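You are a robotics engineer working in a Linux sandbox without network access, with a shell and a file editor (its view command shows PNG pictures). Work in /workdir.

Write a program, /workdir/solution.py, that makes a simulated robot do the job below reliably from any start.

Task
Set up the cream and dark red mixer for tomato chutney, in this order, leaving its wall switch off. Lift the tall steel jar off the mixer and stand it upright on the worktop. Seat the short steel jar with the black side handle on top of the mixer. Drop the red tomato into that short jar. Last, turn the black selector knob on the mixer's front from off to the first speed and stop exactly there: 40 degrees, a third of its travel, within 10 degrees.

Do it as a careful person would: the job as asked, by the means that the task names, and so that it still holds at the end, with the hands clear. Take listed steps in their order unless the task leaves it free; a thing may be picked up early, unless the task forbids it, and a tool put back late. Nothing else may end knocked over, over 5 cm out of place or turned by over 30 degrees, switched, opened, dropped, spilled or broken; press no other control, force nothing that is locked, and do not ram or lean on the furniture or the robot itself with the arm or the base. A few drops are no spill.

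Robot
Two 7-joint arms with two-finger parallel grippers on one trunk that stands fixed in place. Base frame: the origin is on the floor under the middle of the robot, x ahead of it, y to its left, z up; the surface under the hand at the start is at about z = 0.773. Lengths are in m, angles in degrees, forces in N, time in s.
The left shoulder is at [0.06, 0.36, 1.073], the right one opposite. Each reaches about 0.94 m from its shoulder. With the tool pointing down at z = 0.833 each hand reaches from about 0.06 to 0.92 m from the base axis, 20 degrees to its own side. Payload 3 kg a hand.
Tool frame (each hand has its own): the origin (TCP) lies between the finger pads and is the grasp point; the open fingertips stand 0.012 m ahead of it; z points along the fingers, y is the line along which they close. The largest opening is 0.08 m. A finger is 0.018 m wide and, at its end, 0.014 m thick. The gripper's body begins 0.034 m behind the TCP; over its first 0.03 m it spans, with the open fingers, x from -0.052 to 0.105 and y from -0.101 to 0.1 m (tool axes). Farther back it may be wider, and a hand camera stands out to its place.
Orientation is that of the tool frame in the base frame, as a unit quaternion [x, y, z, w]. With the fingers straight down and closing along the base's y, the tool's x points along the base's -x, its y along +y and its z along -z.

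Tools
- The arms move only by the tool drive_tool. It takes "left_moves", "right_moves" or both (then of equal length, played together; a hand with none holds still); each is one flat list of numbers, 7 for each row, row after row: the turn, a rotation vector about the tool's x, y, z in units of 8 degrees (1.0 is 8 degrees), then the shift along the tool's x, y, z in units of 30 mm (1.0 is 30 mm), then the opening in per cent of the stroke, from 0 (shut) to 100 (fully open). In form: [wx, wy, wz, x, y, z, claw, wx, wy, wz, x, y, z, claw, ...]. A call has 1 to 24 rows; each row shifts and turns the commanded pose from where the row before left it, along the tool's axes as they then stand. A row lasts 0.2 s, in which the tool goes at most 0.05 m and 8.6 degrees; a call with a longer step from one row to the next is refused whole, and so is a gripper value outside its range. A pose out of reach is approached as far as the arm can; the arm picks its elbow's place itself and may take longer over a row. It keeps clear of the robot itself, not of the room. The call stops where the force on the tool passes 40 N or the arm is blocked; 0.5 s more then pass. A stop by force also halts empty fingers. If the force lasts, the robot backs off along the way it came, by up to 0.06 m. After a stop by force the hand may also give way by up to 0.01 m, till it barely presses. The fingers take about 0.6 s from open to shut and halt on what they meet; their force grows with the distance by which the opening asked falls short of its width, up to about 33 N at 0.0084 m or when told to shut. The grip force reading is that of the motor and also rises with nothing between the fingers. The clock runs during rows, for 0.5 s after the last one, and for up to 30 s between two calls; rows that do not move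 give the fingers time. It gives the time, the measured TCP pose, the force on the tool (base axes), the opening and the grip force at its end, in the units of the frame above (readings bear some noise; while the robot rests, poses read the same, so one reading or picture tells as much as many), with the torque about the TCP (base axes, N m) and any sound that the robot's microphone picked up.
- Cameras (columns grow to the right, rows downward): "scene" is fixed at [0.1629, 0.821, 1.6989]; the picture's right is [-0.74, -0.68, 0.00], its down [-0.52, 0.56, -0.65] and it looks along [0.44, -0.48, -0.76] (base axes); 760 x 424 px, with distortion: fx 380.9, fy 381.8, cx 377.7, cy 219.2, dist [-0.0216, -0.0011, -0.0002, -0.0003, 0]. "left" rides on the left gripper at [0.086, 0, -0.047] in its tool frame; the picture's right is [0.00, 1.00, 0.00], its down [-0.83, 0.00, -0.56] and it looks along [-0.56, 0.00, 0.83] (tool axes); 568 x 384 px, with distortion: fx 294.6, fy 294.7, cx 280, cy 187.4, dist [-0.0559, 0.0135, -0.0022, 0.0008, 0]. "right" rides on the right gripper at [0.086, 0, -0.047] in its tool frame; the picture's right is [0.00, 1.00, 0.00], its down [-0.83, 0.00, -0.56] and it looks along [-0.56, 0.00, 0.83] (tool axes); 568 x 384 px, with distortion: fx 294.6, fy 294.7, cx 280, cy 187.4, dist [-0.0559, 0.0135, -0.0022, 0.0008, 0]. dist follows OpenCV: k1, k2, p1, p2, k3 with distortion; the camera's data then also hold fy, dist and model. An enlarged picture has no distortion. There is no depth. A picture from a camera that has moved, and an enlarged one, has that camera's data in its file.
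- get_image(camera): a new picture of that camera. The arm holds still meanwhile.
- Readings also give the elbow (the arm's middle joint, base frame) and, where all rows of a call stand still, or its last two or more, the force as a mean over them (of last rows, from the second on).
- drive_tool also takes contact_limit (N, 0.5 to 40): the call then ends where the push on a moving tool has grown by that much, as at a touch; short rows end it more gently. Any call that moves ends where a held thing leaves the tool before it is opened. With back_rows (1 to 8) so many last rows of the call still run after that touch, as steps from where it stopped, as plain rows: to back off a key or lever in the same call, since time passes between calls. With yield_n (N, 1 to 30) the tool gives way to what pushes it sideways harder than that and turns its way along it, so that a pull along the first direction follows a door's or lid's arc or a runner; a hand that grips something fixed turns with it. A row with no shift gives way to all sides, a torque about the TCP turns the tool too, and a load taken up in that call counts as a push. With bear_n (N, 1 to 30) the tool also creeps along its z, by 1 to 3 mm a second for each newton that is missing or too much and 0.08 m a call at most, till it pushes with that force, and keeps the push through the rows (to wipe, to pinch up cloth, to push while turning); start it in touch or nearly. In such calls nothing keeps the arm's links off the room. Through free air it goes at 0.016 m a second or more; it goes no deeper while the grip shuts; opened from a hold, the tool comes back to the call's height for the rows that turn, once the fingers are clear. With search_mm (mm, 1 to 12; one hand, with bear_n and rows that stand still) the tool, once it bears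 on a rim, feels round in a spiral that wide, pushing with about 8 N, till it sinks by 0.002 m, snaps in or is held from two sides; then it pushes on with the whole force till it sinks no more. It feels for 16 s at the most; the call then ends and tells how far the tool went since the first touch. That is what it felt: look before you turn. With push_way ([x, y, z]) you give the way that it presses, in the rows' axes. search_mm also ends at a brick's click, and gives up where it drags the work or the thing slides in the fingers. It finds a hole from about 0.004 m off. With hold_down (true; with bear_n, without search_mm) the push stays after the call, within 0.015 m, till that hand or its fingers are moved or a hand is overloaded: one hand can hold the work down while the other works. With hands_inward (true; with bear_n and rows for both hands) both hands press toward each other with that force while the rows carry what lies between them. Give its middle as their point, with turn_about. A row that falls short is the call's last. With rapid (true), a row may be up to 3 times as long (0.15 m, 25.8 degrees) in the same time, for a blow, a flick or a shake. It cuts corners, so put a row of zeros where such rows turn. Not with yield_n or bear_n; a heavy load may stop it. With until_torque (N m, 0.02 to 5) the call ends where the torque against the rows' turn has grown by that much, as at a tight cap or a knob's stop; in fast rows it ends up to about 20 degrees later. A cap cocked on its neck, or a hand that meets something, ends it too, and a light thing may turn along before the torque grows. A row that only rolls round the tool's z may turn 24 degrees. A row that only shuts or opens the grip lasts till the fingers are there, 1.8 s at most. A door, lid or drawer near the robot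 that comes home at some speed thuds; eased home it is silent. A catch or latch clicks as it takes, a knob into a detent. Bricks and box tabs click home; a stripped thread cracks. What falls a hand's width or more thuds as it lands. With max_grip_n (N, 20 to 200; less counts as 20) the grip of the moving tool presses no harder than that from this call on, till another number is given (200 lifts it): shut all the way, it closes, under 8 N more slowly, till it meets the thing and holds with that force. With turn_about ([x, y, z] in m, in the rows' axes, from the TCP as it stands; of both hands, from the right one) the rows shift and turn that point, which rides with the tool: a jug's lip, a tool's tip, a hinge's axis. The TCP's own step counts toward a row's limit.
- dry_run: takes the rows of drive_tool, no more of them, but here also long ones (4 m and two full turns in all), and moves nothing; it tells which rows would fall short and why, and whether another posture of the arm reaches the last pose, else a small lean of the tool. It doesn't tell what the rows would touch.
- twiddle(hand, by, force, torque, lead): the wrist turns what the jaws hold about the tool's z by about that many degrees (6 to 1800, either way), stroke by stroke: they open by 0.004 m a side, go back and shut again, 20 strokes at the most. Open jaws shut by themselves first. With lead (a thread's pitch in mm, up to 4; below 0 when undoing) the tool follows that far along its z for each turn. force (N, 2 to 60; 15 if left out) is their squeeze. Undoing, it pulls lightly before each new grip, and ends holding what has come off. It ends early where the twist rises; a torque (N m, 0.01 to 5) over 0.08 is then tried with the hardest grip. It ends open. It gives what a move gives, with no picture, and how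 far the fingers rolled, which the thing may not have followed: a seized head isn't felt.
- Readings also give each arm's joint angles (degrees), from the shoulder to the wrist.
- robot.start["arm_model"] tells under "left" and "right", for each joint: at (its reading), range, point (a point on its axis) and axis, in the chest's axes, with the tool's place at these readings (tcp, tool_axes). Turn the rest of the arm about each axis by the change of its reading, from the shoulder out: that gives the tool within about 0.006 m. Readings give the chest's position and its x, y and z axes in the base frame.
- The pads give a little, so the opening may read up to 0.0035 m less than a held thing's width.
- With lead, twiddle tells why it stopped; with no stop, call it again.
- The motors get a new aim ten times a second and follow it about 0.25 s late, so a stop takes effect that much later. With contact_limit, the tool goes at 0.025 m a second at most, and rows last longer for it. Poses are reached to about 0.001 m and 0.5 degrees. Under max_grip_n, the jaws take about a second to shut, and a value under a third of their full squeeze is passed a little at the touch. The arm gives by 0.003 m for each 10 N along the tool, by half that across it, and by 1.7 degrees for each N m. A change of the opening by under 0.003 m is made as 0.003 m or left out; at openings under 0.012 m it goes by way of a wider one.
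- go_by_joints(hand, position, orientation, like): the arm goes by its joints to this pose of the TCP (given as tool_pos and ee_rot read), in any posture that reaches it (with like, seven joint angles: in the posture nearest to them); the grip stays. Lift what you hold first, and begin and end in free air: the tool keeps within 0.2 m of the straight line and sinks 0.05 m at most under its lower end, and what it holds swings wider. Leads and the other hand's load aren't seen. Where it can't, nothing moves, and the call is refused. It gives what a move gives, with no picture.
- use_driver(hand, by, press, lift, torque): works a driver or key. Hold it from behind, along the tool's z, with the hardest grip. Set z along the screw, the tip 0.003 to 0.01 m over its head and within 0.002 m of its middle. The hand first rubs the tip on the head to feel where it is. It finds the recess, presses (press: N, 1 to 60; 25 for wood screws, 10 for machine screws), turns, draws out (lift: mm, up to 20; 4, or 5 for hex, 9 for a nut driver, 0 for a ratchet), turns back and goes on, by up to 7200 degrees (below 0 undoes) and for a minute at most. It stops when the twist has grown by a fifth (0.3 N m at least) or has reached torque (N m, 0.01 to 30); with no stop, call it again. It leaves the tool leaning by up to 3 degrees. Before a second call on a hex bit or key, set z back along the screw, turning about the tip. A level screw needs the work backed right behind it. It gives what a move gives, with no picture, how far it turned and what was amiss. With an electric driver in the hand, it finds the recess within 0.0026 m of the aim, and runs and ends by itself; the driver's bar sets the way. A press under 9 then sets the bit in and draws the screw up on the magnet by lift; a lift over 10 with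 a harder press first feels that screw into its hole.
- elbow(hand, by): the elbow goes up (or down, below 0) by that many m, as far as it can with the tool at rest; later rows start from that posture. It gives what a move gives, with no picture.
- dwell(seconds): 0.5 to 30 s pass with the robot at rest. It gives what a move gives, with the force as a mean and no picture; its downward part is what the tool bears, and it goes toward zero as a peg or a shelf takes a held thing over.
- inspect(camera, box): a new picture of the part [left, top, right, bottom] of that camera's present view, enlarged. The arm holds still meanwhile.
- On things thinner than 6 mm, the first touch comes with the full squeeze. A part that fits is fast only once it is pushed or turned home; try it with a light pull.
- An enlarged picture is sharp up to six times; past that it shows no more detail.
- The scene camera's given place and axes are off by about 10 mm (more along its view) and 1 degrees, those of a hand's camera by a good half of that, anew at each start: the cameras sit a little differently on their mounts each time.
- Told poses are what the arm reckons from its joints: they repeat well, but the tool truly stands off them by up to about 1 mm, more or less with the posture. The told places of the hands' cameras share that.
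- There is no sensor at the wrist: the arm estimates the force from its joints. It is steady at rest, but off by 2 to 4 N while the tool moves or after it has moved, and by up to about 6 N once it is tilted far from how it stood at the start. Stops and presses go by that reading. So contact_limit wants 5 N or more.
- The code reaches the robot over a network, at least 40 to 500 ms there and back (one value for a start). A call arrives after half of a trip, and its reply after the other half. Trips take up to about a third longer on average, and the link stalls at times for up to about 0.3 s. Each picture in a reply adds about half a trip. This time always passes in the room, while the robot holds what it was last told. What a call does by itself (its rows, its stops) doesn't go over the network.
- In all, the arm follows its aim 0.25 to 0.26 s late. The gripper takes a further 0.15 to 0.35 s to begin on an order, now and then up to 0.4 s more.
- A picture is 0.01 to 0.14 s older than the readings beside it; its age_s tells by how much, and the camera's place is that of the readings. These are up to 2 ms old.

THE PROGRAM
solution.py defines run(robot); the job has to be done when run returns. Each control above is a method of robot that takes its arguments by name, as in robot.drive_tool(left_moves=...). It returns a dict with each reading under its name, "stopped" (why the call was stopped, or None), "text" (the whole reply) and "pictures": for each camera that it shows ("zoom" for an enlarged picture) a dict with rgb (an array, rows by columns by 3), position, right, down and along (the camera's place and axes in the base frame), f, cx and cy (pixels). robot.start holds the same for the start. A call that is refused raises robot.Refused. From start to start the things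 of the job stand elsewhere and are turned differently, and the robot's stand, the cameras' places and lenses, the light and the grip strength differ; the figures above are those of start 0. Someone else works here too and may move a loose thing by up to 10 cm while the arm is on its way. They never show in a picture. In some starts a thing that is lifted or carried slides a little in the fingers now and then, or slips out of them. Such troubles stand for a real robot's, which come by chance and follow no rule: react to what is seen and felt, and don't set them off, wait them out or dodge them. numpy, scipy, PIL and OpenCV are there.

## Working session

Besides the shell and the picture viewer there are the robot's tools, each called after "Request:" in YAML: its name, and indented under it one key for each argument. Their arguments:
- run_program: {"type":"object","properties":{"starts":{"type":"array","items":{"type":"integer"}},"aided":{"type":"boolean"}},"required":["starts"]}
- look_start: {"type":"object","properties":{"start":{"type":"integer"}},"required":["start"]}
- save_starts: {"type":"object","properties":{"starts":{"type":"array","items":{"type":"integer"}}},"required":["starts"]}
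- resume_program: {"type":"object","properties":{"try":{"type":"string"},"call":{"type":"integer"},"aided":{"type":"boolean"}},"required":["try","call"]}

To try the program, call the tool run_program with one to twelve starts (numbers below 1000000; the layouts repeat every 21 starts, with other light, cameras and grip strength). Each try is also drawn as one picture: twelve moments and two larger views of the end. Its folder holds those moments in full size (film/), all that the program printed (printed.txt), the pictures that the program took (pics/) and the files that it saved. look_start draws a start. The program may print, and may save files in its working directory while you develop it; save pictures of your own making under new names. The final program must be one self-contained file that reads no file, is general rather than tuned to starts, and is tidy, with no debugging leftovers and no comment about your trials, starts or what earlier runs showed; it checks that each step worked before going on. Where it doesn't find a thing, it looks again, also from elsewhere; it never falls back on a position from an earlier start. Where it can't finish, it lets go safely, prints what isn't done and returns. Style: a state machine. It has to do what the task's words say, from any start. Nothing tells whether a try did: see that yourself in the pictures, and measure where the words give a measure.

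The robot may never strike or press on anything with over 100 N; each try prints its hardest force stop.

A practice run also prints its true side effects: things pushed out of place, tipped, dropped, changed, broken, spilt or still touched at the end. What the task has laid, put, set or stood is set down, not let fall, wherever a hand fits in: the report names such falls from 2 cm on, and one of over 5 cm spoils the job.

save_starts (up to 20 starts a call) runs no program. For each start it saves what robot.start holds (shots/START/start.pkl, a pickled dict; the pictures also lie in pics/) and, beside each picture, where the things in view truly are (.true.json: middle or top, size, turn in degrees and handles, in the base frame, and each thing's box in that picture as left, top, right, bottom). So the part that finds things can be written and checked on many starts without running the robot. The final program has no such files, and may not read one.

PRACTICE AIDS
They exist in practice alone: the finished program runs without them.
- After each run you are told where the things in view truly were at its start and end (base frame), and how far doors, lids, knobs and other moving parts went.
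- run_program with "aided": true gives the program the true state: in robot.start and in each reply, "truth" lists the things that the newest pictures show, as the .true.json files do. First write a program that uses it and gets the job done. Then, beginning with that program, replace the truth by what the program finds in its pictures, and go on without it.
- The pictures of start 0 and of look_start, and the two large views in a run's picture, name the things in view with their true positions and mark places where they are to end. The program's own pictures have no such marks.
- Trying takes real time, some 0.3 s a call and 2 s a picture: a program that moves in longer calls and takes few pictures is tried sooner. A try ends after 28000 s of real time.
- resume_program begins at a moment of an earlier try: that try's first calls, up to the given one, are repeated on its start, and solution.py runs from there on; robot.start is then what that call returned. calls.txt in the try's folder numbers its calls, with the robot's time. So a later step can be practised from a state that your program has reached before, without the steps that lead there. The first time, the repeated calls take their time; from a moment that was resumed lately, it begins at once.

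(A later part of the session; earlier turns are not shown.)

```bash
cd /workdir && mkdir -p dev view && cat > dev/lst.py <<'E'
import json,pickle,glob,numpy as np
def truth(s):
    T={}
    for c in ['scene','right','left']:
        for t in json.load(open(f'/workdir/shots/{s}/pics/000_{c}.true.json'))['things']:
            T.setdefault(t['name'],dict(t,boxes={}))
            if 'box' in t: T[t['name']]['boxes'][c]=t['box']
    return T
if __name__=='__main__':
  for s in range(21):
    T=truth(s); st=pickle.load(open(f'shots/{s}/start.pkl','rb'))
    print('==',s,'L',st['left_tool_pos'],'R',st['right_tool_pos'],'cam',st['pictures']['scene']['position'],st['pictures']['scene']['along'], st['pictures']['scene']['rgb'].shape,st['pictures']['scene']['f'], st['pictures']['left']['rgb'].shape, st['pictures']['left']['f'])
    for n in ['main worktop','tall mixer jar','tall mixer jar lid','small mixer jar','ripe tomato','mixer speed knob']:
        t=T.get(n)
        if t: print('  ',n,{k:(v if k!='boxes' else list(v)) for k,v in t.items() if k not in('name','box','moves','shut_open')})
        else: print('  ',n,'MISSING')
E
python3 dev/lst.py
```

```text
== 0 L [0.6367, 0.2629, 1.2284] R [0.588, -0.2202, 1.2698] cam [0.1629 0.821  1.6989] [ 0.436  -0.4756 -0.764 ] (424, 760, 3) 380.9 (384, 568, 3) 294.6
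   main worktop {'top': [0.545, 0.698, 0.773], 'size': [0.7, 1.9], 'yaw': 7.0, 'boxes': []}
   tall mixer jar {'centre': [0.861, -0.07, 1.018], 'size': [0.181, 0.126, 0.17], 'yaw': 7.0, 'tilt': 0, 'foot_top_z': [0.933, 1.103], 'boxes': ['scene', 'right', 'left']}
   tall mixer jar lid {'centre': [0.837, -0.073, 1.125], 'size': [0.14, 0.14, 0.042], 'yaw': 7.0, 'tilt': 0, 'foot_top_z': [1.104, 1.146], 'boxes': ['scene', 'right', 'left']}
   small mixer jar {'centre': [0.64, -0.106, 0.826], 'size': [0.156, 0.103, 0.105], 'yaw': 91.0, 'tilt': 0, 'foot_top_z': [0.773, 0.878], 'boxes': ['scene', 'right', 'left']}
   ripe tomato {'centre': [0.448, 0.106, 0.791], 'size': [0.052, 0.052, 0.046], 'yaw': -83.0, 'tilt': 22, 'foot_top_z': [0.757, 0.826], 'boxes': ['scene']}
   mixer speed knob {'centre': [0.726, -0.086, 0.841], 'handles': [[0.716, -0.087, 0.841]], 'axis': [0.99, 0.12, 0.0], 'pivot': [0.737, -0.084, 0.841], 'now': 0.0, 'boxes': ['scene', 'right', 'left']}
== 1 L [0.528, 0.322, 1.246] R [0.5418, -0.1455, 1.1591] cam [-0.0519  1.2239  1.7047] [ 0.4561 -0.7115 -0.5346] (424, 760, 3) 569.7 (384, 568, 3) 294.6
   main worktop {'top': [0.663, 0.735, 0.77], 'size': [0.7, 1.9], 'yaw': -3.0, 'boxes': []}
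   tall mixer jar {'centre': [0.841, -0.077, 1.015], 'size': [0.181, 0.126, 0.17], 'yaw': -3.0, 'tilt': 0, 'foot_top_z': [0.929, 1.1], 'boxes': ['scene', 'right', 'left']}
   tall mixer jar lid {'centre': [0.817, -0.075, 1.121], 'size': [0.14, 0.14, 0.042], 'yaw': -3.0, 'tilt': 0, 'foot_top_z': [1.1, 1.142], 'boxes': ['right', 'left']}
   small mixer jar {'centre': [0.481, 0.034, 0.822], 'size': [0.156, 0.103, 0.105], 'yaw': 24.0, 'tilt': 0, 'foot_top_z': [0.769, 0.875], 'boxes': ['scene', 'right', 'left']}
   ripe tomato {'centre': [0.407, -0.101, 0.788], 'size': [0.052, 0.052, 0.046], 'yaw': 14.0, 'tilt': 22, 'foot_top_z': [0.753, 0.822], 'boxes': ['scene', 'left']}
   mixer speed knob {'centre': [0.705, -0.069, 0.837], 'handles': [[0.695, -0.068, 0.837]], 'axis': [1.0, -0.06, 0.0], 'pivot': [0.717, -0.07, 0.837], 'now': 0.0, 'boxes': ['scene', 'right', 'left']}
== 2 L [0.5411, 0.182, 1.2357] R [0.6194, -0.2837, 1.2187] cam [0.2865 0.8308 1.657 ] [ 0.2475 -0.6781 -0.6921] (424, 760, 3) 356.5 (384, 568, 3) 294.6
   main worktop {'top': [0.635, 0.623, 0.784], 'size': [0.7, 1.9], 'yaw': -4.0, 'boxes': []}
   tall mixer jar {'centre': [0.797, -0.192, 1.029], 'size': [0.181, 0.126, 0.17], 'yaw': -4.0, 'tilt': 0, 'foot_top_z': [0.944, 1.114], 'boxes': ['scene', 'right', 'left']}
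   tall mixer jar lid {'centre': [0.772, -0.19, 1.136], 'size': [0.14, 0.14, 0.042], 'yaw': -4.0, 'tilt': 0, 'foot_top_z': [1.115, 1.157], 'boxes': ['scene', 'right', 'left']}
   small mixer jar {'centre': [0.416, 0.118, 0.837], 'size': [0.156, 0.103, 0.105], 'yaw': -129.0, 'tilt': 0, 'foot_top_z': [0.784, 0.889], 'boxes': ['scene', 'left']}
   ripe tomato {'centre': [0.482, -0.121, 0.802], 'size': [0.052, 0.052, 0.046], 'yaw': -58.0, 'tilt': 22, 'foot_top_z': [0.768, 0.837], 'boxes': ['scene', 'left']}
   mixer speed knob {'centre': [0.661, -0.181, 0.852], 'handles': [[0.651, -0.18, 0.852]], 'axis': [1.0, -0.08, 0.0], 'pivot': [0.672, -0.182, 0.852], 'now': 0.0, 'boxes': ['scene', 'right', 'left']}
== 3 L [0.6538, 0.1586, 1.174] R [0.447, -0.2566, 1.2155] cam [ 0.8207 -0.4054  1.8639] [-0.2665  0.4375 -0.8588] (424, 760, 3) 436.8 (384, 568, 3) 294.6
   main worktop MISSING
   tall mixer jar {'centre': [0.859, -0.198, 1.024], 'size': [0.181, 0.126, 0.17], 'yaw': -2.0, 'tilt': 0, 'foot_top_z': [0.939, 1.11], 'boxes': ['scene', 'right', 'left']}
   tall mixer jar lid {'centre': [0.835, -0.198, 1.131], 'size': [0.14, 0.14, 0.042], 'yaw': -2.0, 'tilt': 0, 'foot_top_z': [1.11, 1.152], 'boxes': ['scene']}
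   small mixer jar {'centre': [0.478, -0.027, 0.832], 'size': [0.156, 0.103, 0.105], 'yaw': 152.0, 'tilt': 0, 'foot_top_z': [0.779, 0.884], 'boxes': ['scene', 'right']}
   ripe tomato {'centre': [0.369, -0.272, 0.797], 'size': [0.052, 0.052, 0.046], 'yaw': 106.0, 'tilt': 22, 'foot_top_z': [0.763, 0.832], 'boxes': ['scene', 'right']}
   mixer speed knob {'centre': [0.723, -0.195, 0.847], 'handles': [[0.713, -0.194, 0.847]], 'axis': [1.0, -0.03, 0.0], 'pivot': [0.735, -0.195, 0.847], 'now': 0.0, 'boxes': ['scene', 'right', 'left']}
== 4 L [0.5537, 0.083, 1.2194] R [0.5365, -0.3978, 1.2255] cam [0.5392 0.6921 1.7972] [ 0.0278 -0.6155 -0.7876] (424, 760, 3) 354.6 (384, 568, 3) 294.6
   main worktop {'top': [0.683, 0.447, 0.773], 'size': [0.7, 1.9], 'yaw': 0.0, 'boxes': []}
   tall mixer jar {'centre': [0.91, -0.352, 1.018], 'size': [0.181, 0.126, 0.17], 'yaw': 0.0, 'tilt': 0, 'foot_top_z': [0.933, 1.104], 'boxes': ['scene', 'right', 'left']}
   tall mixer jar lid {'centre': [0.885, -0.352, 1.125], 'size': [0.14, 0.14, 0.042], 'yaw': 0.0, 'tilt': 0, 'foot_top_z': [1.104, 1.146], 'boxes': ['scene', 'right', 'left']}
   small mixer jar {'centre': [0.472, -0.108, 0.826], 'size': [0.156, 0.103, 0.105], 'yaw': 104.0, 'tilt': 0, 'foot_top_z': [0.773, 0.878], 'boxes': ['scene', 'right', 'left']}
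   ripe tomato {'centre': [0.464, -0.418, 0.791], 'size': [0.052, 0.052, 0.046], 'yaw': -169.0, 'tilt': 22, 'foot_top_z': [0.757, 0.826], 'boxes': ['scene', 'right']}
   mixer speed knob {'centre': [0.774, -0.353, 0.841], 'handles': [[0.764, -0.353, 0.841]], 'axis': [1.0, 0.0, 0.0], 'pivot': [0.785, -0.353, 0.841], 'now': 0.0, 'boxes': ['scene', 'right', 'left']}
== 5 L [0.5488, 0.0687, 1.2102] R [0.4547, -0.4075, 1.2048] cam [0.6634 0.8548 1.5364] [-0.0721 -0.8174 -0.5715] (424, 760, 3) 406.3 (384, 568, 3) 294.6
   main worktop {'top': [0.686, 0.432, 0.769], 'size': [0.7, 1.9], 'yaw': -5.0, 'boxes': []}
   tall mixer jar {'centre': [0.846, -0.383, 1.014], 'size': [0.181, 0.126, 0.17], 'yaw': -5.0, 'tilt': 0, 'foot_top_z': [0.929, 1.099], 'boxes': ['scene', 'right', 'left']}
   tall mixer jar lid {'centre': [0.822, -0.381, 1.12], 'size': [0.14, 0.14, 0.042], 'yaw': -5.0, 'tilt': 0, 'foot_top_z': [1.099, 1.141], 'boxes': ['scene', 'right']}
   small mixer jar {'centre': [0.549, -0.261, 0.822], 'size': [0.156, 0.103, 0.105], 'yaw': 53.0, 'tilt': 0, 'foot_top_z': [0.769, 0.874], 'boxes': ['scene', 'right', 'left']}
   ripe tomato {'centre': [0.368, -0.182, 0.787], 'size': [0.052, 0.052, 0.046], 'yaw': 158.0, 'tilt': 22, 'foot_top_z': [0.753, 0.821], 'boxes': ['scene', 'right']}
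   mixer speed knob {'centre': [0.711, -0.372, 0.837], 'handles': [[0.7, -0.371, 0.837]], 'axis': [1.0, -0.08, 0.0], 'pivot': [0.722, -0.373, 0.837], 'now': 0.0, 'boxes': ['scene', 'right', 'left']}
== 6 L [0.5324, 0.2805, 1.1709] R [0.5519, -0.2322, 1.2432] cam [0.7396 0.8991 1.7738] [-0.2022 -0.5744 -0.7932] (424, 760, 3) 381.4 (384, 568, 3) 294.6
   main worktop {'top': [0.577, 0.732, 0.781], 'size': [0.7, 1.9], 'yaw': 4.0, 'boxes': []}
   tall mixer jar {'centre': [0.86, -0.05, 1.026], 'size': [0.181, 0.126, 0.17], 'yaw': 4.0, 'tilt': 0, 'foot_top_z': [0.941, 1.111], 'boxes': ['scene', 'right', 'left']}
   tall mixer jar lid {'centre': [0.836, -0.052, 1.132], 'size': [0.14, 0.14, 0.042], 'yaw': 4.0, 'tilt': 0, 'foot_top_z': [1.111, 1.153], 'boxes': ['scene', 'right']}
   small mixer jar {'centre': [0.55, -0.13, 0.833], 'size': [0.156, 0.103, 0.105], 'yaw': 154.0, 'tilt': 0, 'foot_top_z': [0.781, 0.886], 'boxes': ['scene', 'right', 'left']}
   ripe tomato {'centre': [0.342, 0.166, 0.799], 'size': [0.052, 0.052, 0.046], 'yaw': 113.0, 'tilt': 22, 'foot_top_z': [0.764, 0.833], 'boxes': ['scene']}
   mixer speed knob {'centre': [0.725, -0.06, 0.849], 'handles': [[0.714, -0.061, 0.849]], 'axis': [1.0, 0.07, 0.0], 'pivot': [0.736, -0.059, 0.849], 'now': 0.0, 'boxes': ['scene', 'right', 'left']}
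== 7 L [0.4853, 0.0032, 1.2717] R [0.4208, -0.3447, 1.187] cam [0.864  0.8449 1.587 ] [-0.1965 -0.7694 -0.6078] (424, 760, 3) 409.7 (384, 568, 3) 294.6
   main worktop {'top': [0.772, 0.447, 0.773], 'size': [0.7, 1.9], 'yaw': -5.0, 'boxes': []}
   tall mixer jar {'centre': [0.928, -0.369, 1.018], 'size': [0.181, 0.126, 0.17], 'yaw': -5.0, 'tilt': 0, 'foot_top_z': [0.933, 1.103], 'boxes': ['scene', 'right', 'left']}
   tall mixer jar lid MISSING
   small mixer jar {'centre': [0.52, -0.357, 0.825], 'size': [0.156, 0.103, 0.105], 'yaw': -159.0, 'tilt': 0, 'foot_top_z': [0.773, 0.878], 'boxes': ['scene', 'right', 'left']}
   ripe tomato {'centre': [0.478, -0.119, 0.791], 'size': [0.052, 0.052, 0.046], 'yaw': -144.0, 'tilt': 22, 'foot_top_z': [0.756, 0.825], 'boxes': ['scene', 'right', 'left']}
   mixer speed knob {'centre': [0.792, -0.357, 0.841], 'handles': [[0.782, -0.356, 0.841]], 'axis': [1.0, -0.08, 0.0], 'pivot': [0.804, -0.358, 0.841], 'now': 0.0, 'boxes': ['scene', 'right', 'left']}
== 8 L [0.506, 0.1715, 1.2512] R [0.5572, -0.328, 1.1864] cam [0.0831 1.2439 1.7056] [ 0.313  -0.8079 -0.4993] (424, 760, 3) 569.7 (384, 568, 3) 294.6
   main worktop {'top': [0.64, 0.577, 0.771], 'size': [0.7, 1.9], 'yaw': -3.0, 'boxes': []}
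   tall mixer jar {'centre': [0.816, -0.235, 1.016], 'size': [0.181, 0.126, 0.17], 'yaw': -3.0, 'tilt': 0, 'foot_top_z': [0.931, 1.101], 'boxes': ['scene', 'right', 'left']}
   tall mixer jar lid {'centre': [0.792, -0.234, 1.122], 'size': [0.14, 0.14, 0.042], 'yaw': -3.0, 'tilt': 0, 'foot_top_z': [1.101, 1.143], 'boxes': ['scene', 'right', 'left']}
   small mixer jar {'centre': [0.395, -0.007, 0.823], 'size': [0.156, 0.103, 0.105], 'yaw': -157.0, 'tilt': 0, 'foot_top_z': [0.771, 0.876], 'boxes': ['scene', 'right', 'left']}
   ripe tomato {'centre': [0.27, -0.257, 0.789], 'size': [0.052, 0.052, 0.046], 'yaw': -155.0, 'tilt': 22, 'foot_top_z': [0.755, 0.823], 'boxes': ['scene']}
   mixer speed knob {'centre': [0.68, -0.227, 0.839], 'handles': [[0.67, -0.227, 0.839]], 'axis': [1.0, -0.06, 0.0], 'pivot': [0.692, -0.228, 0.839], 'now': 0.0, 'boxes': ['scene', 'right', 'left']}
== 9 L [0.426, 0.3763, 1.2453] R [0.485, 0.0058, 1.2613] cam [0.3012 1.0988 1.6421] [ 0.253  -0.6979 -0.67  ] (424, 760, 3) 370.3 (384, 568, 3) 294.6
   main worktop {'top': [0.563, 0.856, 0.783], 'size': [0.7, 1.9], 'yaw': 5.0, 'boxes': []}
   tall mixer jar {'centre': [0.86, 0.08, 1.029], 'size': [0.181, 0.126, 0.17], 'yaw': 5.0, 'tilt': 0, 'foot_top_z': [0.943, 1.114], 'boxes': ['scene', 'right', 'left']}
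   tall mixer jar lid {'centre': [0.836, 0.078, 1.135], 'size': [0.14, 0.14, 0.042], 'yaw': 5.0, 'tilt': 0, 'foot_top_z': [1.114, 1.156], 'boxes': ['scene', 'right']}
   small mixer jar {'centre': [0.581, 0.22, 0.836], 'size': [0.156, 0.103, 0.105], 'yaw': 135.0, 'tilt': 0, 'foot_top_z': [0.783, 0.889], 'boxes': ['scene', 'right', 'left']}
   ripe tomato {'centre': [0.398, 0.306, 0.801], 'size': [0.052, 0.052, 0.046], 'yaw': 40.0, 'tilt': 22, 'foot_top_z': [0.767, 0.836], 'boxes': ['scene', 'right', 'left']}
   mixer speed knob {'centre': [0.725, 0.067, 0.851], 'handles': [[0.714, 0.066, 0.851]], 'axis': [1.0, 0.09, 0.0], 'pivot': [0.736, 0.068, 0.851], 'now': 0.0, 'boxes': ['scene', 'right', 'left']}
== 10 L [0.6113, 0.1196, 1.2567] R [0.5489, -0.3977, 1.2117] cam [0.7796 0.6845 1.7556] [-0.2276 -0.5815 -0.7811] (424, 760, 3) 385.2 (384, 568, 3) 294.6
   main worktop {'top': [0.636, 0.493, 0.768], 'size': [0.7, 1.9], 'yaw': -3.0, 'boxes': []}
   tall mixer jar {'centre': [0.812, -0.318, 1.013], 'size': [0.181, 0.126, 0.17], 'yaw': -3.0, 'tilt': 0, 'foot_top_z': [0.928, 1.098], 'boxes': ['scene', 'right', 'left']}
   tall mixer jar lid {'centre': [0.788, -0.317, 1.119], 'size': [0.14, 0.14, 0.042], 'yaw': -3.0, 'tilt': 0, 'foot_top_z': [1.098, 1.14], 'boxes': ['scene', 'right']}
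   small mixer jar {'centre': [0.358, -0.208, 0.82], 'size': [0.156, 0.103, 0.105], 'yaw': -91.0, 'tilt': 0, 'foot_top_z': [0.768, 0.873], 'boxes': ['scene']}
   ripe tomato {'centre': [0.492, -0.09, 0.786], 'size': [0.052, 0.052, 0.046], 'yaw': 86.0, 'tilt': 22, 'foot_top_z': [0.752, 0.82], 'boxes': ['scene', 'right', 'left']}
   mixer speed knob {'centre': [0.676, -0.31, 0.836], 'handles': [[0.666, -0.31, 0.836]], 'axis': [1.0, -0.06, 0.0], 'pivot': [0.688, -0.311, 0.836], 'now': 0.0, 'boxes': ['scene', 'right', 'left']}
== 11 L [0.5887, 0.014, 1.223] R [0.42, -0.4234, 1.245] cam [0.7912 0.8709 1.5536] [-0.2024 -0.8024 -0.5614] (424, 760, 3) 442.8 (384, 568, 3) 294.6
   main worktop {'top': [0.653, 0.414, 0.767], 'size': [0.7, 1.9], 'yaw': 2.0, 'boxes': []}
   tall mixer jar {'centre': [0.908, -0.376, 1.012], 'size': [0.181, 0.126, 0.17], 'yaw': 2.0, 'tilt': 0, 'foot_top_z': [0.927, 1.097], 'boxes': ['scene', 'right', 'left']}
   tall mixer jar lid MISSING
   small mixer jar {'centre': [0.539, -0.416, 0.82], 'size': [0.156, 0.103, 0.105], 'yaw': 129.0, 'tilt': 0, 'foot_top_z': [0.767, 0.872], 'boxes': ['scene', 'right', 'left']}
   ripe tomato {'centre': [0.386, -0.273, 0.785], 'size': [0.052, 0.052, 0.046], 'yaw': 144.0, 'tilt': 22, 'foot_top_z': [0.751, 0.819], 'boxes': ['scene', 'right']}
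   mixer speed knob {'centre': [0.772, -0.382, 0.835], 'handles': [[0.762, -0.382, 0.835]], 'axis': [1.0, 0.04, 0.0], 'pivot': [0.784, -0.381, 0.835], 'now': 0.0, 'boxes': ['scene', 'right', 'left']}
== 12 L [0.6248, 0.2476, 1.2349] R [0.5909, -0.1952, 1.1762] cam [0.4797 0.9794 1.6271] [ 0.1027 -0.7478 -0.6559] (424, 760, 3) 374.1 (384, 568, 3) 294.6
   main worktop {'top': [0.644, 0.661, 0.777], 'size': [0.7, 1.9], 'yaw': 4.0, 'boxes': []}
   tall mixer jar {'centre': [0.919, -0.123, 1.022], 'size': [0.181, 0.126, 0.17], 'yaw': 4.0, 'tilt': 0, 'foot_top_z': [0.937, 1.107], 'boxes': ['scene', 'right', 'left']}
   tall mixer jar lid {'centre': [0.894, -0.125, 1.128], 'size': [0.14, 0.14, 0.042], 'yaw': 4.0, 'tilt': 0, 'foot_top_z': [1.107, 1.149], 'boxes': ['scene', 'left']}
   small mixer jar {'centre': [0.517, 0.0, 0.829], 'size': [0.156, 0.103, 0.105], 'yaw': -146.0, 'tilt': 0, 'foot_top_z': [0.777, 0.882], 'boxes': ['scene', 'right', 'left']}
   ripe tomato {'centre': [0.472, -0.138, 0.795], 'size': [0.052, 0.052, 0.046], 'yaw': 94.0, 'tilt': 22, 'foot_top_z': [0.761, 0.829], 'boxes': ['scene', 'right']}
   mixer speed knob {'centre': [0.783, -0.132, 0.845], 'handles': [[0.773, -0.133, 0.845]], 'axis': [1.0, 0.06, 0.0], 'pivot': [0.794, -0.131, 0.845], 'now': 0.0, 'boxes': ['scene', 'right', 'left']}
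== 13 L [0.6382, 0.0466, 1.2005] R [0.4152, -0.449, 1.2099] cam [ 0.5253 -0.5908  1.8006] [ 0.1135  0.4989 -0.8592] (424, 760, 3) 541.3 (384, 568, 3) 294.6
   main worktop {'top': [0.628, 0.429, 0.783], 'size': [0.7, 1.9], 'yaw': -1.0, 'boxes': []}
   tall mixer jar {'centre': [0.833, -0.376, 1.029], 'size': [0.181, 0.126, 0.17], 'yaw': -1.0, 'tilt': 0, 'foot_top_z': [0.943, 1.114], 'boxes': ['scene', 'right', 'left']}
   tall mixer jar lid {'centre': [0.808, -0.375, 1.135], 'size': [0.14, 0.14, 0.042], 'yaw': -1.0, 'tilt': 0, 'foot_top_z': [1.114, 1.156], 'boxes': ['scene']}
   small mixer jar {'centre': [0.512, -0.166, 0.836], 'size': [0.156, 0.103, 0.105], 'yaw': 175.0, 'tilt': 0, 'foot_top_z': [0.783, 0.889], 'boxes': ['scene', 'right', 'left']}
   ripe tomato {'centre': [0.439, -0.302, 0.801], 'size': [0.052, 0.052, 0.046], 'yaw': 110.0, 'tilt': 22, 'foot_top_z': [0.767, 0.836], 'boxes': ['scene', 'right']}
   mixer speed knob {'centre': [0.697, -0.373, 0.851], 'handles': [[0.686, -0.372, 0.851]], 'axis': [1.0, -0.03, 0.0], 'pivot': [0.708, -0.373, 0.851], 'now': 0.0, 'boxes': ['scene', 'right', 'left']}
== 14 L [0.6221, 0.2182, 1.1662] R [0.633, -0.1924, 1.1883] cam [0.6265 0.9583 1.5914] [-0.0425 -0.7504 -0.6596] (424, 760, 3) 362.8 (384, 568, 3) 294.6
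   main worktop {'top': [0.669, 0.648, 0.769], 'size': [0.7, 1.9], 'yaw': -4.0, 'boxes': []}
   tall mixer jar {'centre': [0.831, -0.167, 1.015], 'size': [0.181, 0.126, 0.17], 'yaw': -4.0, 'tilt': 0, 'foot_top_z': [0.929, 1.1], 'boxes': ['scene', 'right', 'left']}
   tall mixer jar lid {'centre': [0.806, -0.165, 1.121], 'size': [0.14, 0.14, 0.042], 'yaw': -4.0, 'tilt': 0, 'foot_top_z': [1.1, 1.142], 'boxes': ['scene', 'right']}
   small mixer jar {'centre': [0.552, -0.056, 0.822], 'size': [0.156, 0.103, 0.105], 'yaw': 85.0, 'tilt': 0, 'foot_top_z': [0.769, 0.875], 'boxes': ['scene', 'right', 'left']}
   ripe tomato {'centre': [0.391, 0.169, 0.787], 'size': [0.052, 0.052, 0.046], 'yaw': 42.0, 'tilt': 22, 'foot_top_z': [0.753, 0.822], 'boxes': ['scene']}
   mixer speed knob {'centre': [0.695, -0.156, 0.837], 'handles': [[0.685, -0.155, 0.837]], 'axis': [1.0, -0.08, 0.0], 'pivot': [0.707, -0.157, 0.837], 'now': 0.0, 'boxes': ['scene', 'right', 'left']}
== 15 L [0.544, 0.3772, 1.2605] R [0.5632, -0.0803, 1.1892] cam [0.0122 0.8289 1.5256] [ 0.6898 -0.4644 -0.5555] (424, 760, 3) 527.7 (384, 568, 3) 294.6
   main worktop {'top': [0.647, 0.835, 0.784], 'size': [0.7, 1.9], 'yaw': 2.0, 'boxes': []}
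   tall mixer jar {'centre': [0.898, 0.043, 1.029], 'size': [0.181, 0.126, 0.17], 'yaw': 2.0, 'tilt': 0, 'foot_top_z': [0.944, 1.115], 'boxes': ['scene', 'right', 'left']}
   tall mixer jar lid {'centre': [0.874, 0.042, 1.136], 'size': [0.14, 0.14, 0.042], 'yaw': 2.0, 'tilt': 0, 'foot_top_z': [1.115, 1.157], 'boxes': ['scene', 'right', 'left']}
   small mixer jar {'centre': [0.608, 0.148, 0.837], 'size': [0.156, 0.103, 0.105], 'yaw': 96.0, 'tilt': 0, 'foot_top_z': [0.784, 0.889], 'boxes': ['scene', 'right', 'left']}
   ripe tomato {'centre': [0.507, 0.368, 0.802], 'size': [0.052, 0.052, 0.046], 'yaw': -99.0, 'tilt': 22, 'foot_top_z': [0.768, 0.837], 'boxes': ['scene', 'left']}
   mixer speed knob {'centre': [0.762, 0.039, 0.852], 'handles': [[0.752, 0.038, 0.852]], 'axis': [1.0, 0.03, 0.0], 'pivot': [0.774, 0.039, 0.852], 'now': 0.0, 'boxes': ['scene', 'right', 'left']}
== 16 L [0.484, 0.0294, 1.1987] R [0.4131, -0.4293, 1.1774] cam [0.4385 0.6973 1.7506] [ 0.1724 -0.6251 -0.7613] (424, 760, 3) 340.6 (384, 568, 3) 294.6
   main worktop {'top': [0.685, 0.442, 0.767], 'size': [0.7, 1.9], 'yaw': -1.0, 'boxes': []}
   tall mixer jar {'centre': [0.894, -0.362, 1.013], 'size': [0.181, 0.126, 0.17], 'yaw': -1.0, 'tilt': 0, 'foot_top_z': [0.927, 1.098], 'boxes': ['scene', 'right', 'left']}
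   tall mixer jar lid MISSING
   small mixer jar {'centre': [0.639, -0.24, 0.82], 'size': [0.156, 0.103, 0.105], 'yaw': -2.0, 'tilt': 0, 'foot_top_z': [0.767, 0.873], 'boxes': ['scene', 'right', 'left']}
   ripe tomato {'centre': [0.425, -0.309, 0.785], 'size': [0.052, 0.052, 0.046], 'yaw': 117.0, 'tilt': 22, 'foot_top_z': [0.751, 0.82], 'boxes': ['scene', 'right', 'left']}
   mixer speed knob {'centre': [0.758, -0.36, 0.835], 'handles': [[0.748, -0.359, 0.835]], 'axis': [1.0, -0.02, 0.0], 'pivot': [0.77, -0.36, 0.835], 'now': 0.0, 'boxes': ['scene', 'right', 'left']}
== 17 L [0.5258, 0.2147, 1.2809] R [0.4755, -0.2048, 1.2187] cam [0.1998 0.9354 1.6598] [ 0.2851 -0.6864 -0.669 ] (424, 760, 3) 374.3 (384, 568, 3) 294.6
   main worktop {'top': [0.559, 0.711, 0.784], 'size': [0.7, 1.9], 'yaw': 7.0, 'boxes': []}
   tall mixer jar {'centre': [0.873, -0.059, 1.029], 'size': [0.181, 0.126, 0.17], 'yaw': 7.0, 'tilt': 0, 'foot_top_z': [0.944, 1.114], 'boxes': ['scene', 'right', 'left']}
   tall mixer jar lid {'centre': [0.849, -0.062, 1.136], 'size': [0.14, 0.14, 0.042], 'yaw': 7.0, 'tilt': 0, 'foot_top_z': [1.115, 1.157], 'boxes': ['scene', 'right', 'left']}
   small mixer jar {'centre': [0.439, 0.075, 0.837], 'size': [0.156, 0.103, 0.105], 'yaw': -15.0, 'tilt': 0, 'foot_top_z': [0.784, 0.889], 'boxes': ['scene', 'right', 'left']}
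   ripe tomato {'centre': [0.496, -0.208, 0.802], 'size': [0.052, 0.052, 0.046], 'yaw': 49.0, 'tilt': 22, 'foot_top_z': [0.768, 0.837], 'boxes': ['scene', 'right', 'left']}
   mixer speed knob {'centre': [0.738, -0.074, 0.852], 'handles': [[0.728, -0.075, 0.852]], 'axis': [0.99, 0.11, 0.0], 'pivot': [0.75, -0.073, 0.852], 'now': 0.0, 'boxes': ['scene', 'right', 'left']}
== 18 L [0.5336, 0.1998, 1.1732] R [0.6414, -0.2149, 1.2542] cam [ 0.5373 -0.5677  1.5499] [ 0.1529  0.7362 -0.6593] (424, 760, 3) 482.3 (384, 568, 3) 294.6
   main worktop {'top': [0.666, 0.663, 0.783], 'size': [0.7, 1.9], 'yaw': -1.0, 'boxes': []}
   tall mixer jar {'centre': [0.873, -0.141, 1.028], 'size': [0.181, 0.126, 0.17], 'yaw': -1.0, 'tilt': 0, 'foot_top_z': [0.943, 1.113], 'boxes': ['scene', 'right', 'left']}
   tall mixer jar lid {'centre': [0.849, -0.141, 1.134], 'size': [0.14, 0.14, 0.042], 'yaw': -1.0, 'tilt': 0, 'foot_top_z': [1.113, 1.155], 'boxes': ['scene', 'right']}
   small mixer jar {'centre': [0.634, -0.101, 0.835], 'size': [0.156, 0.103, 0.105], 'yaw': 63.0, 'tilt': 0, 'foot_top_z': [0.783, 0.888], 'boxes': ['scene', 'right', 'left']}
   ripe tomato {'centre': [0.432, 0.193, 0.801], 'size': [0.052, 0.052, 0.046], 'yaw': -68.0, 'tilt': 22, 'foot_top_z': [0.767, 0.835], 'boxes': ['scene', 'left']}
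   mixer speed knob {'centre': [0.737, -0.138, 0.851], 'handles': [[0.727, -0.138, 0.851]], 'axis': [1.0, -0.02, 0.0], 'pivot': [0.749, -0.139, 0.851], 'now': 0.0, 'boxes': ['scene', 'right', 'left']}
== 19 L [0.511, 0.2174, 1.2502] R [0.5197, -0.2176, 1.261] cam [0.7785 0.8495 1.67  ] [-0.2118 -0.6652 -0.716 ] (424, 760, 3) 368.9 (384, 568, 3) 294.6
   main worktop {'top': [0.651, 0.604, 0.778], 'size': [0.7, 1.9], 'yaw': -2.0, 'boxes': []}
   tall mixer jar {'centre': [0.842, -0.204, 1.023], 'size': [0.181, 0.126, 0.17], 'yaw': -2.0, 'tilt': 0, 'foot_top_z': [0.937, 1.108], 'boxes': ['scene', 'right', 'left']}
   tall mixer jar lid {'centre': [0.818, -0.203, 1.129], 'size': [0.14, 0.14, 0.042], 'yaw': -2.0, 'tilt': 0, 'foot_top_z': [1.108, 1.15], 'boxes': ['scene', 'right', 'left']}
   small mixer jar {'centre': [0.539, -0.037, 0.83], 'size': [0.156, 0.103, 0.105], 'yaw': -5.0, 'tilt': 0, 'foot_top_z': [0.777, 0.883], 'boxes': ['scene', 'right', 'left']}
   ripe tomato {'centre': [0.319, 0.116, 0.796], 'size': [0.052, 0.052, 0.046], 'yaw': 108.0, 'tilt': 22, 'foot_top_z': [0.761, 0.83], 'boxes': ['scene']}
   mixer speed knob {'centre': [0.707, -0.199, 0.845], 'handles': [[0.696, -0.198, 0.845]], 'axis': [1.0, -0.04, 0.0], 'pivot': [0.718, -0.199, 0.845], 'now': 0.0, 'boxes': ['scene', 'right', 'left']}
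== 20 L [0.4657, 0.2862, 1.1951] R [0.5622, -0.1851, 1.261] cam [0.4428 1.0332 1.6461] [ 0.1129 -0.7113 -0.6937] (424, 760, 3) 356.4 (384, 568, 3) 294.6
   main worktop {'top': [0.568, 0.772, 0.783], 'size': [0.7, 1.9], 'yaw': 5.0, 'boxes': []}
   tall mixer jar {'centre': [0.86, -0.006, 1.028], 'size': [0.181, 0.126, 0.17], 'yaw': 5.0, 'tilt': 0, 'foot_top_z': [0.943, 1.114], 'boxes': ['scene', 'right', 'left']}
   tall mixer jar lid {'centre': [0.836, -0.008, 1.135], 'size': [0.14, 0.14, 0.042], 'yaw': 5.0, 'tilt': 0, 'foot_top_z': [1.114, 1.156], 'boxes': ['scene', 'right']}
   small mixer jar {'centre': [0.506, -0.073, 0.836], 'size': [0.156, 0.103, 0.105], 'yaw': -150.0, 'tilt': 0, 'foot_top_z': [0.783, 0.888], 'boxes': ['scene', 'right', 'left']}
   ripe tomato {'centre': [0.59, 0.175, 0.801], 'size': [0.052, 0.052, 0.046], 'yaw': -38.0, 'tilt': 22, 'foot_top_z': [0.767, 0.836], 'boxes': ['scene', 'right', 'left']}
   mixer speed knob {'centre': [0.725, -0.018, 0.851], 'handles': [[0.715, -0.019, 0.851]], 'axis': [1.0, 0.09, 0.0], 'pivot': [0.736, -0.017, 0.851], 'now': 0.0, 'boxes': ['scene', 'right', 'left']}
```

```bash
cd /workdir && python3 -c "
import cv2,numpy as np
for k in range(4):
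    ims=[cv2.resize(cv2.imread(f'shots/{s}/pics/000_scene.png'),(760,424)) if s<21 else np.zeros((424,760,3),np.uint8) for s in range(6*k,6*k+6)]
    for i,im in enumerate(ims): cv2.putText(im,str(6*k+i),(5,25),0,0.8,(0,0,255),2)
    cv2.imwrite(f'view/scenes{k}.jpg',np.vstack([np.hstack(ims[i:i+2]) for i in (0,2,4)]))
"
```

```text
(no output)
```

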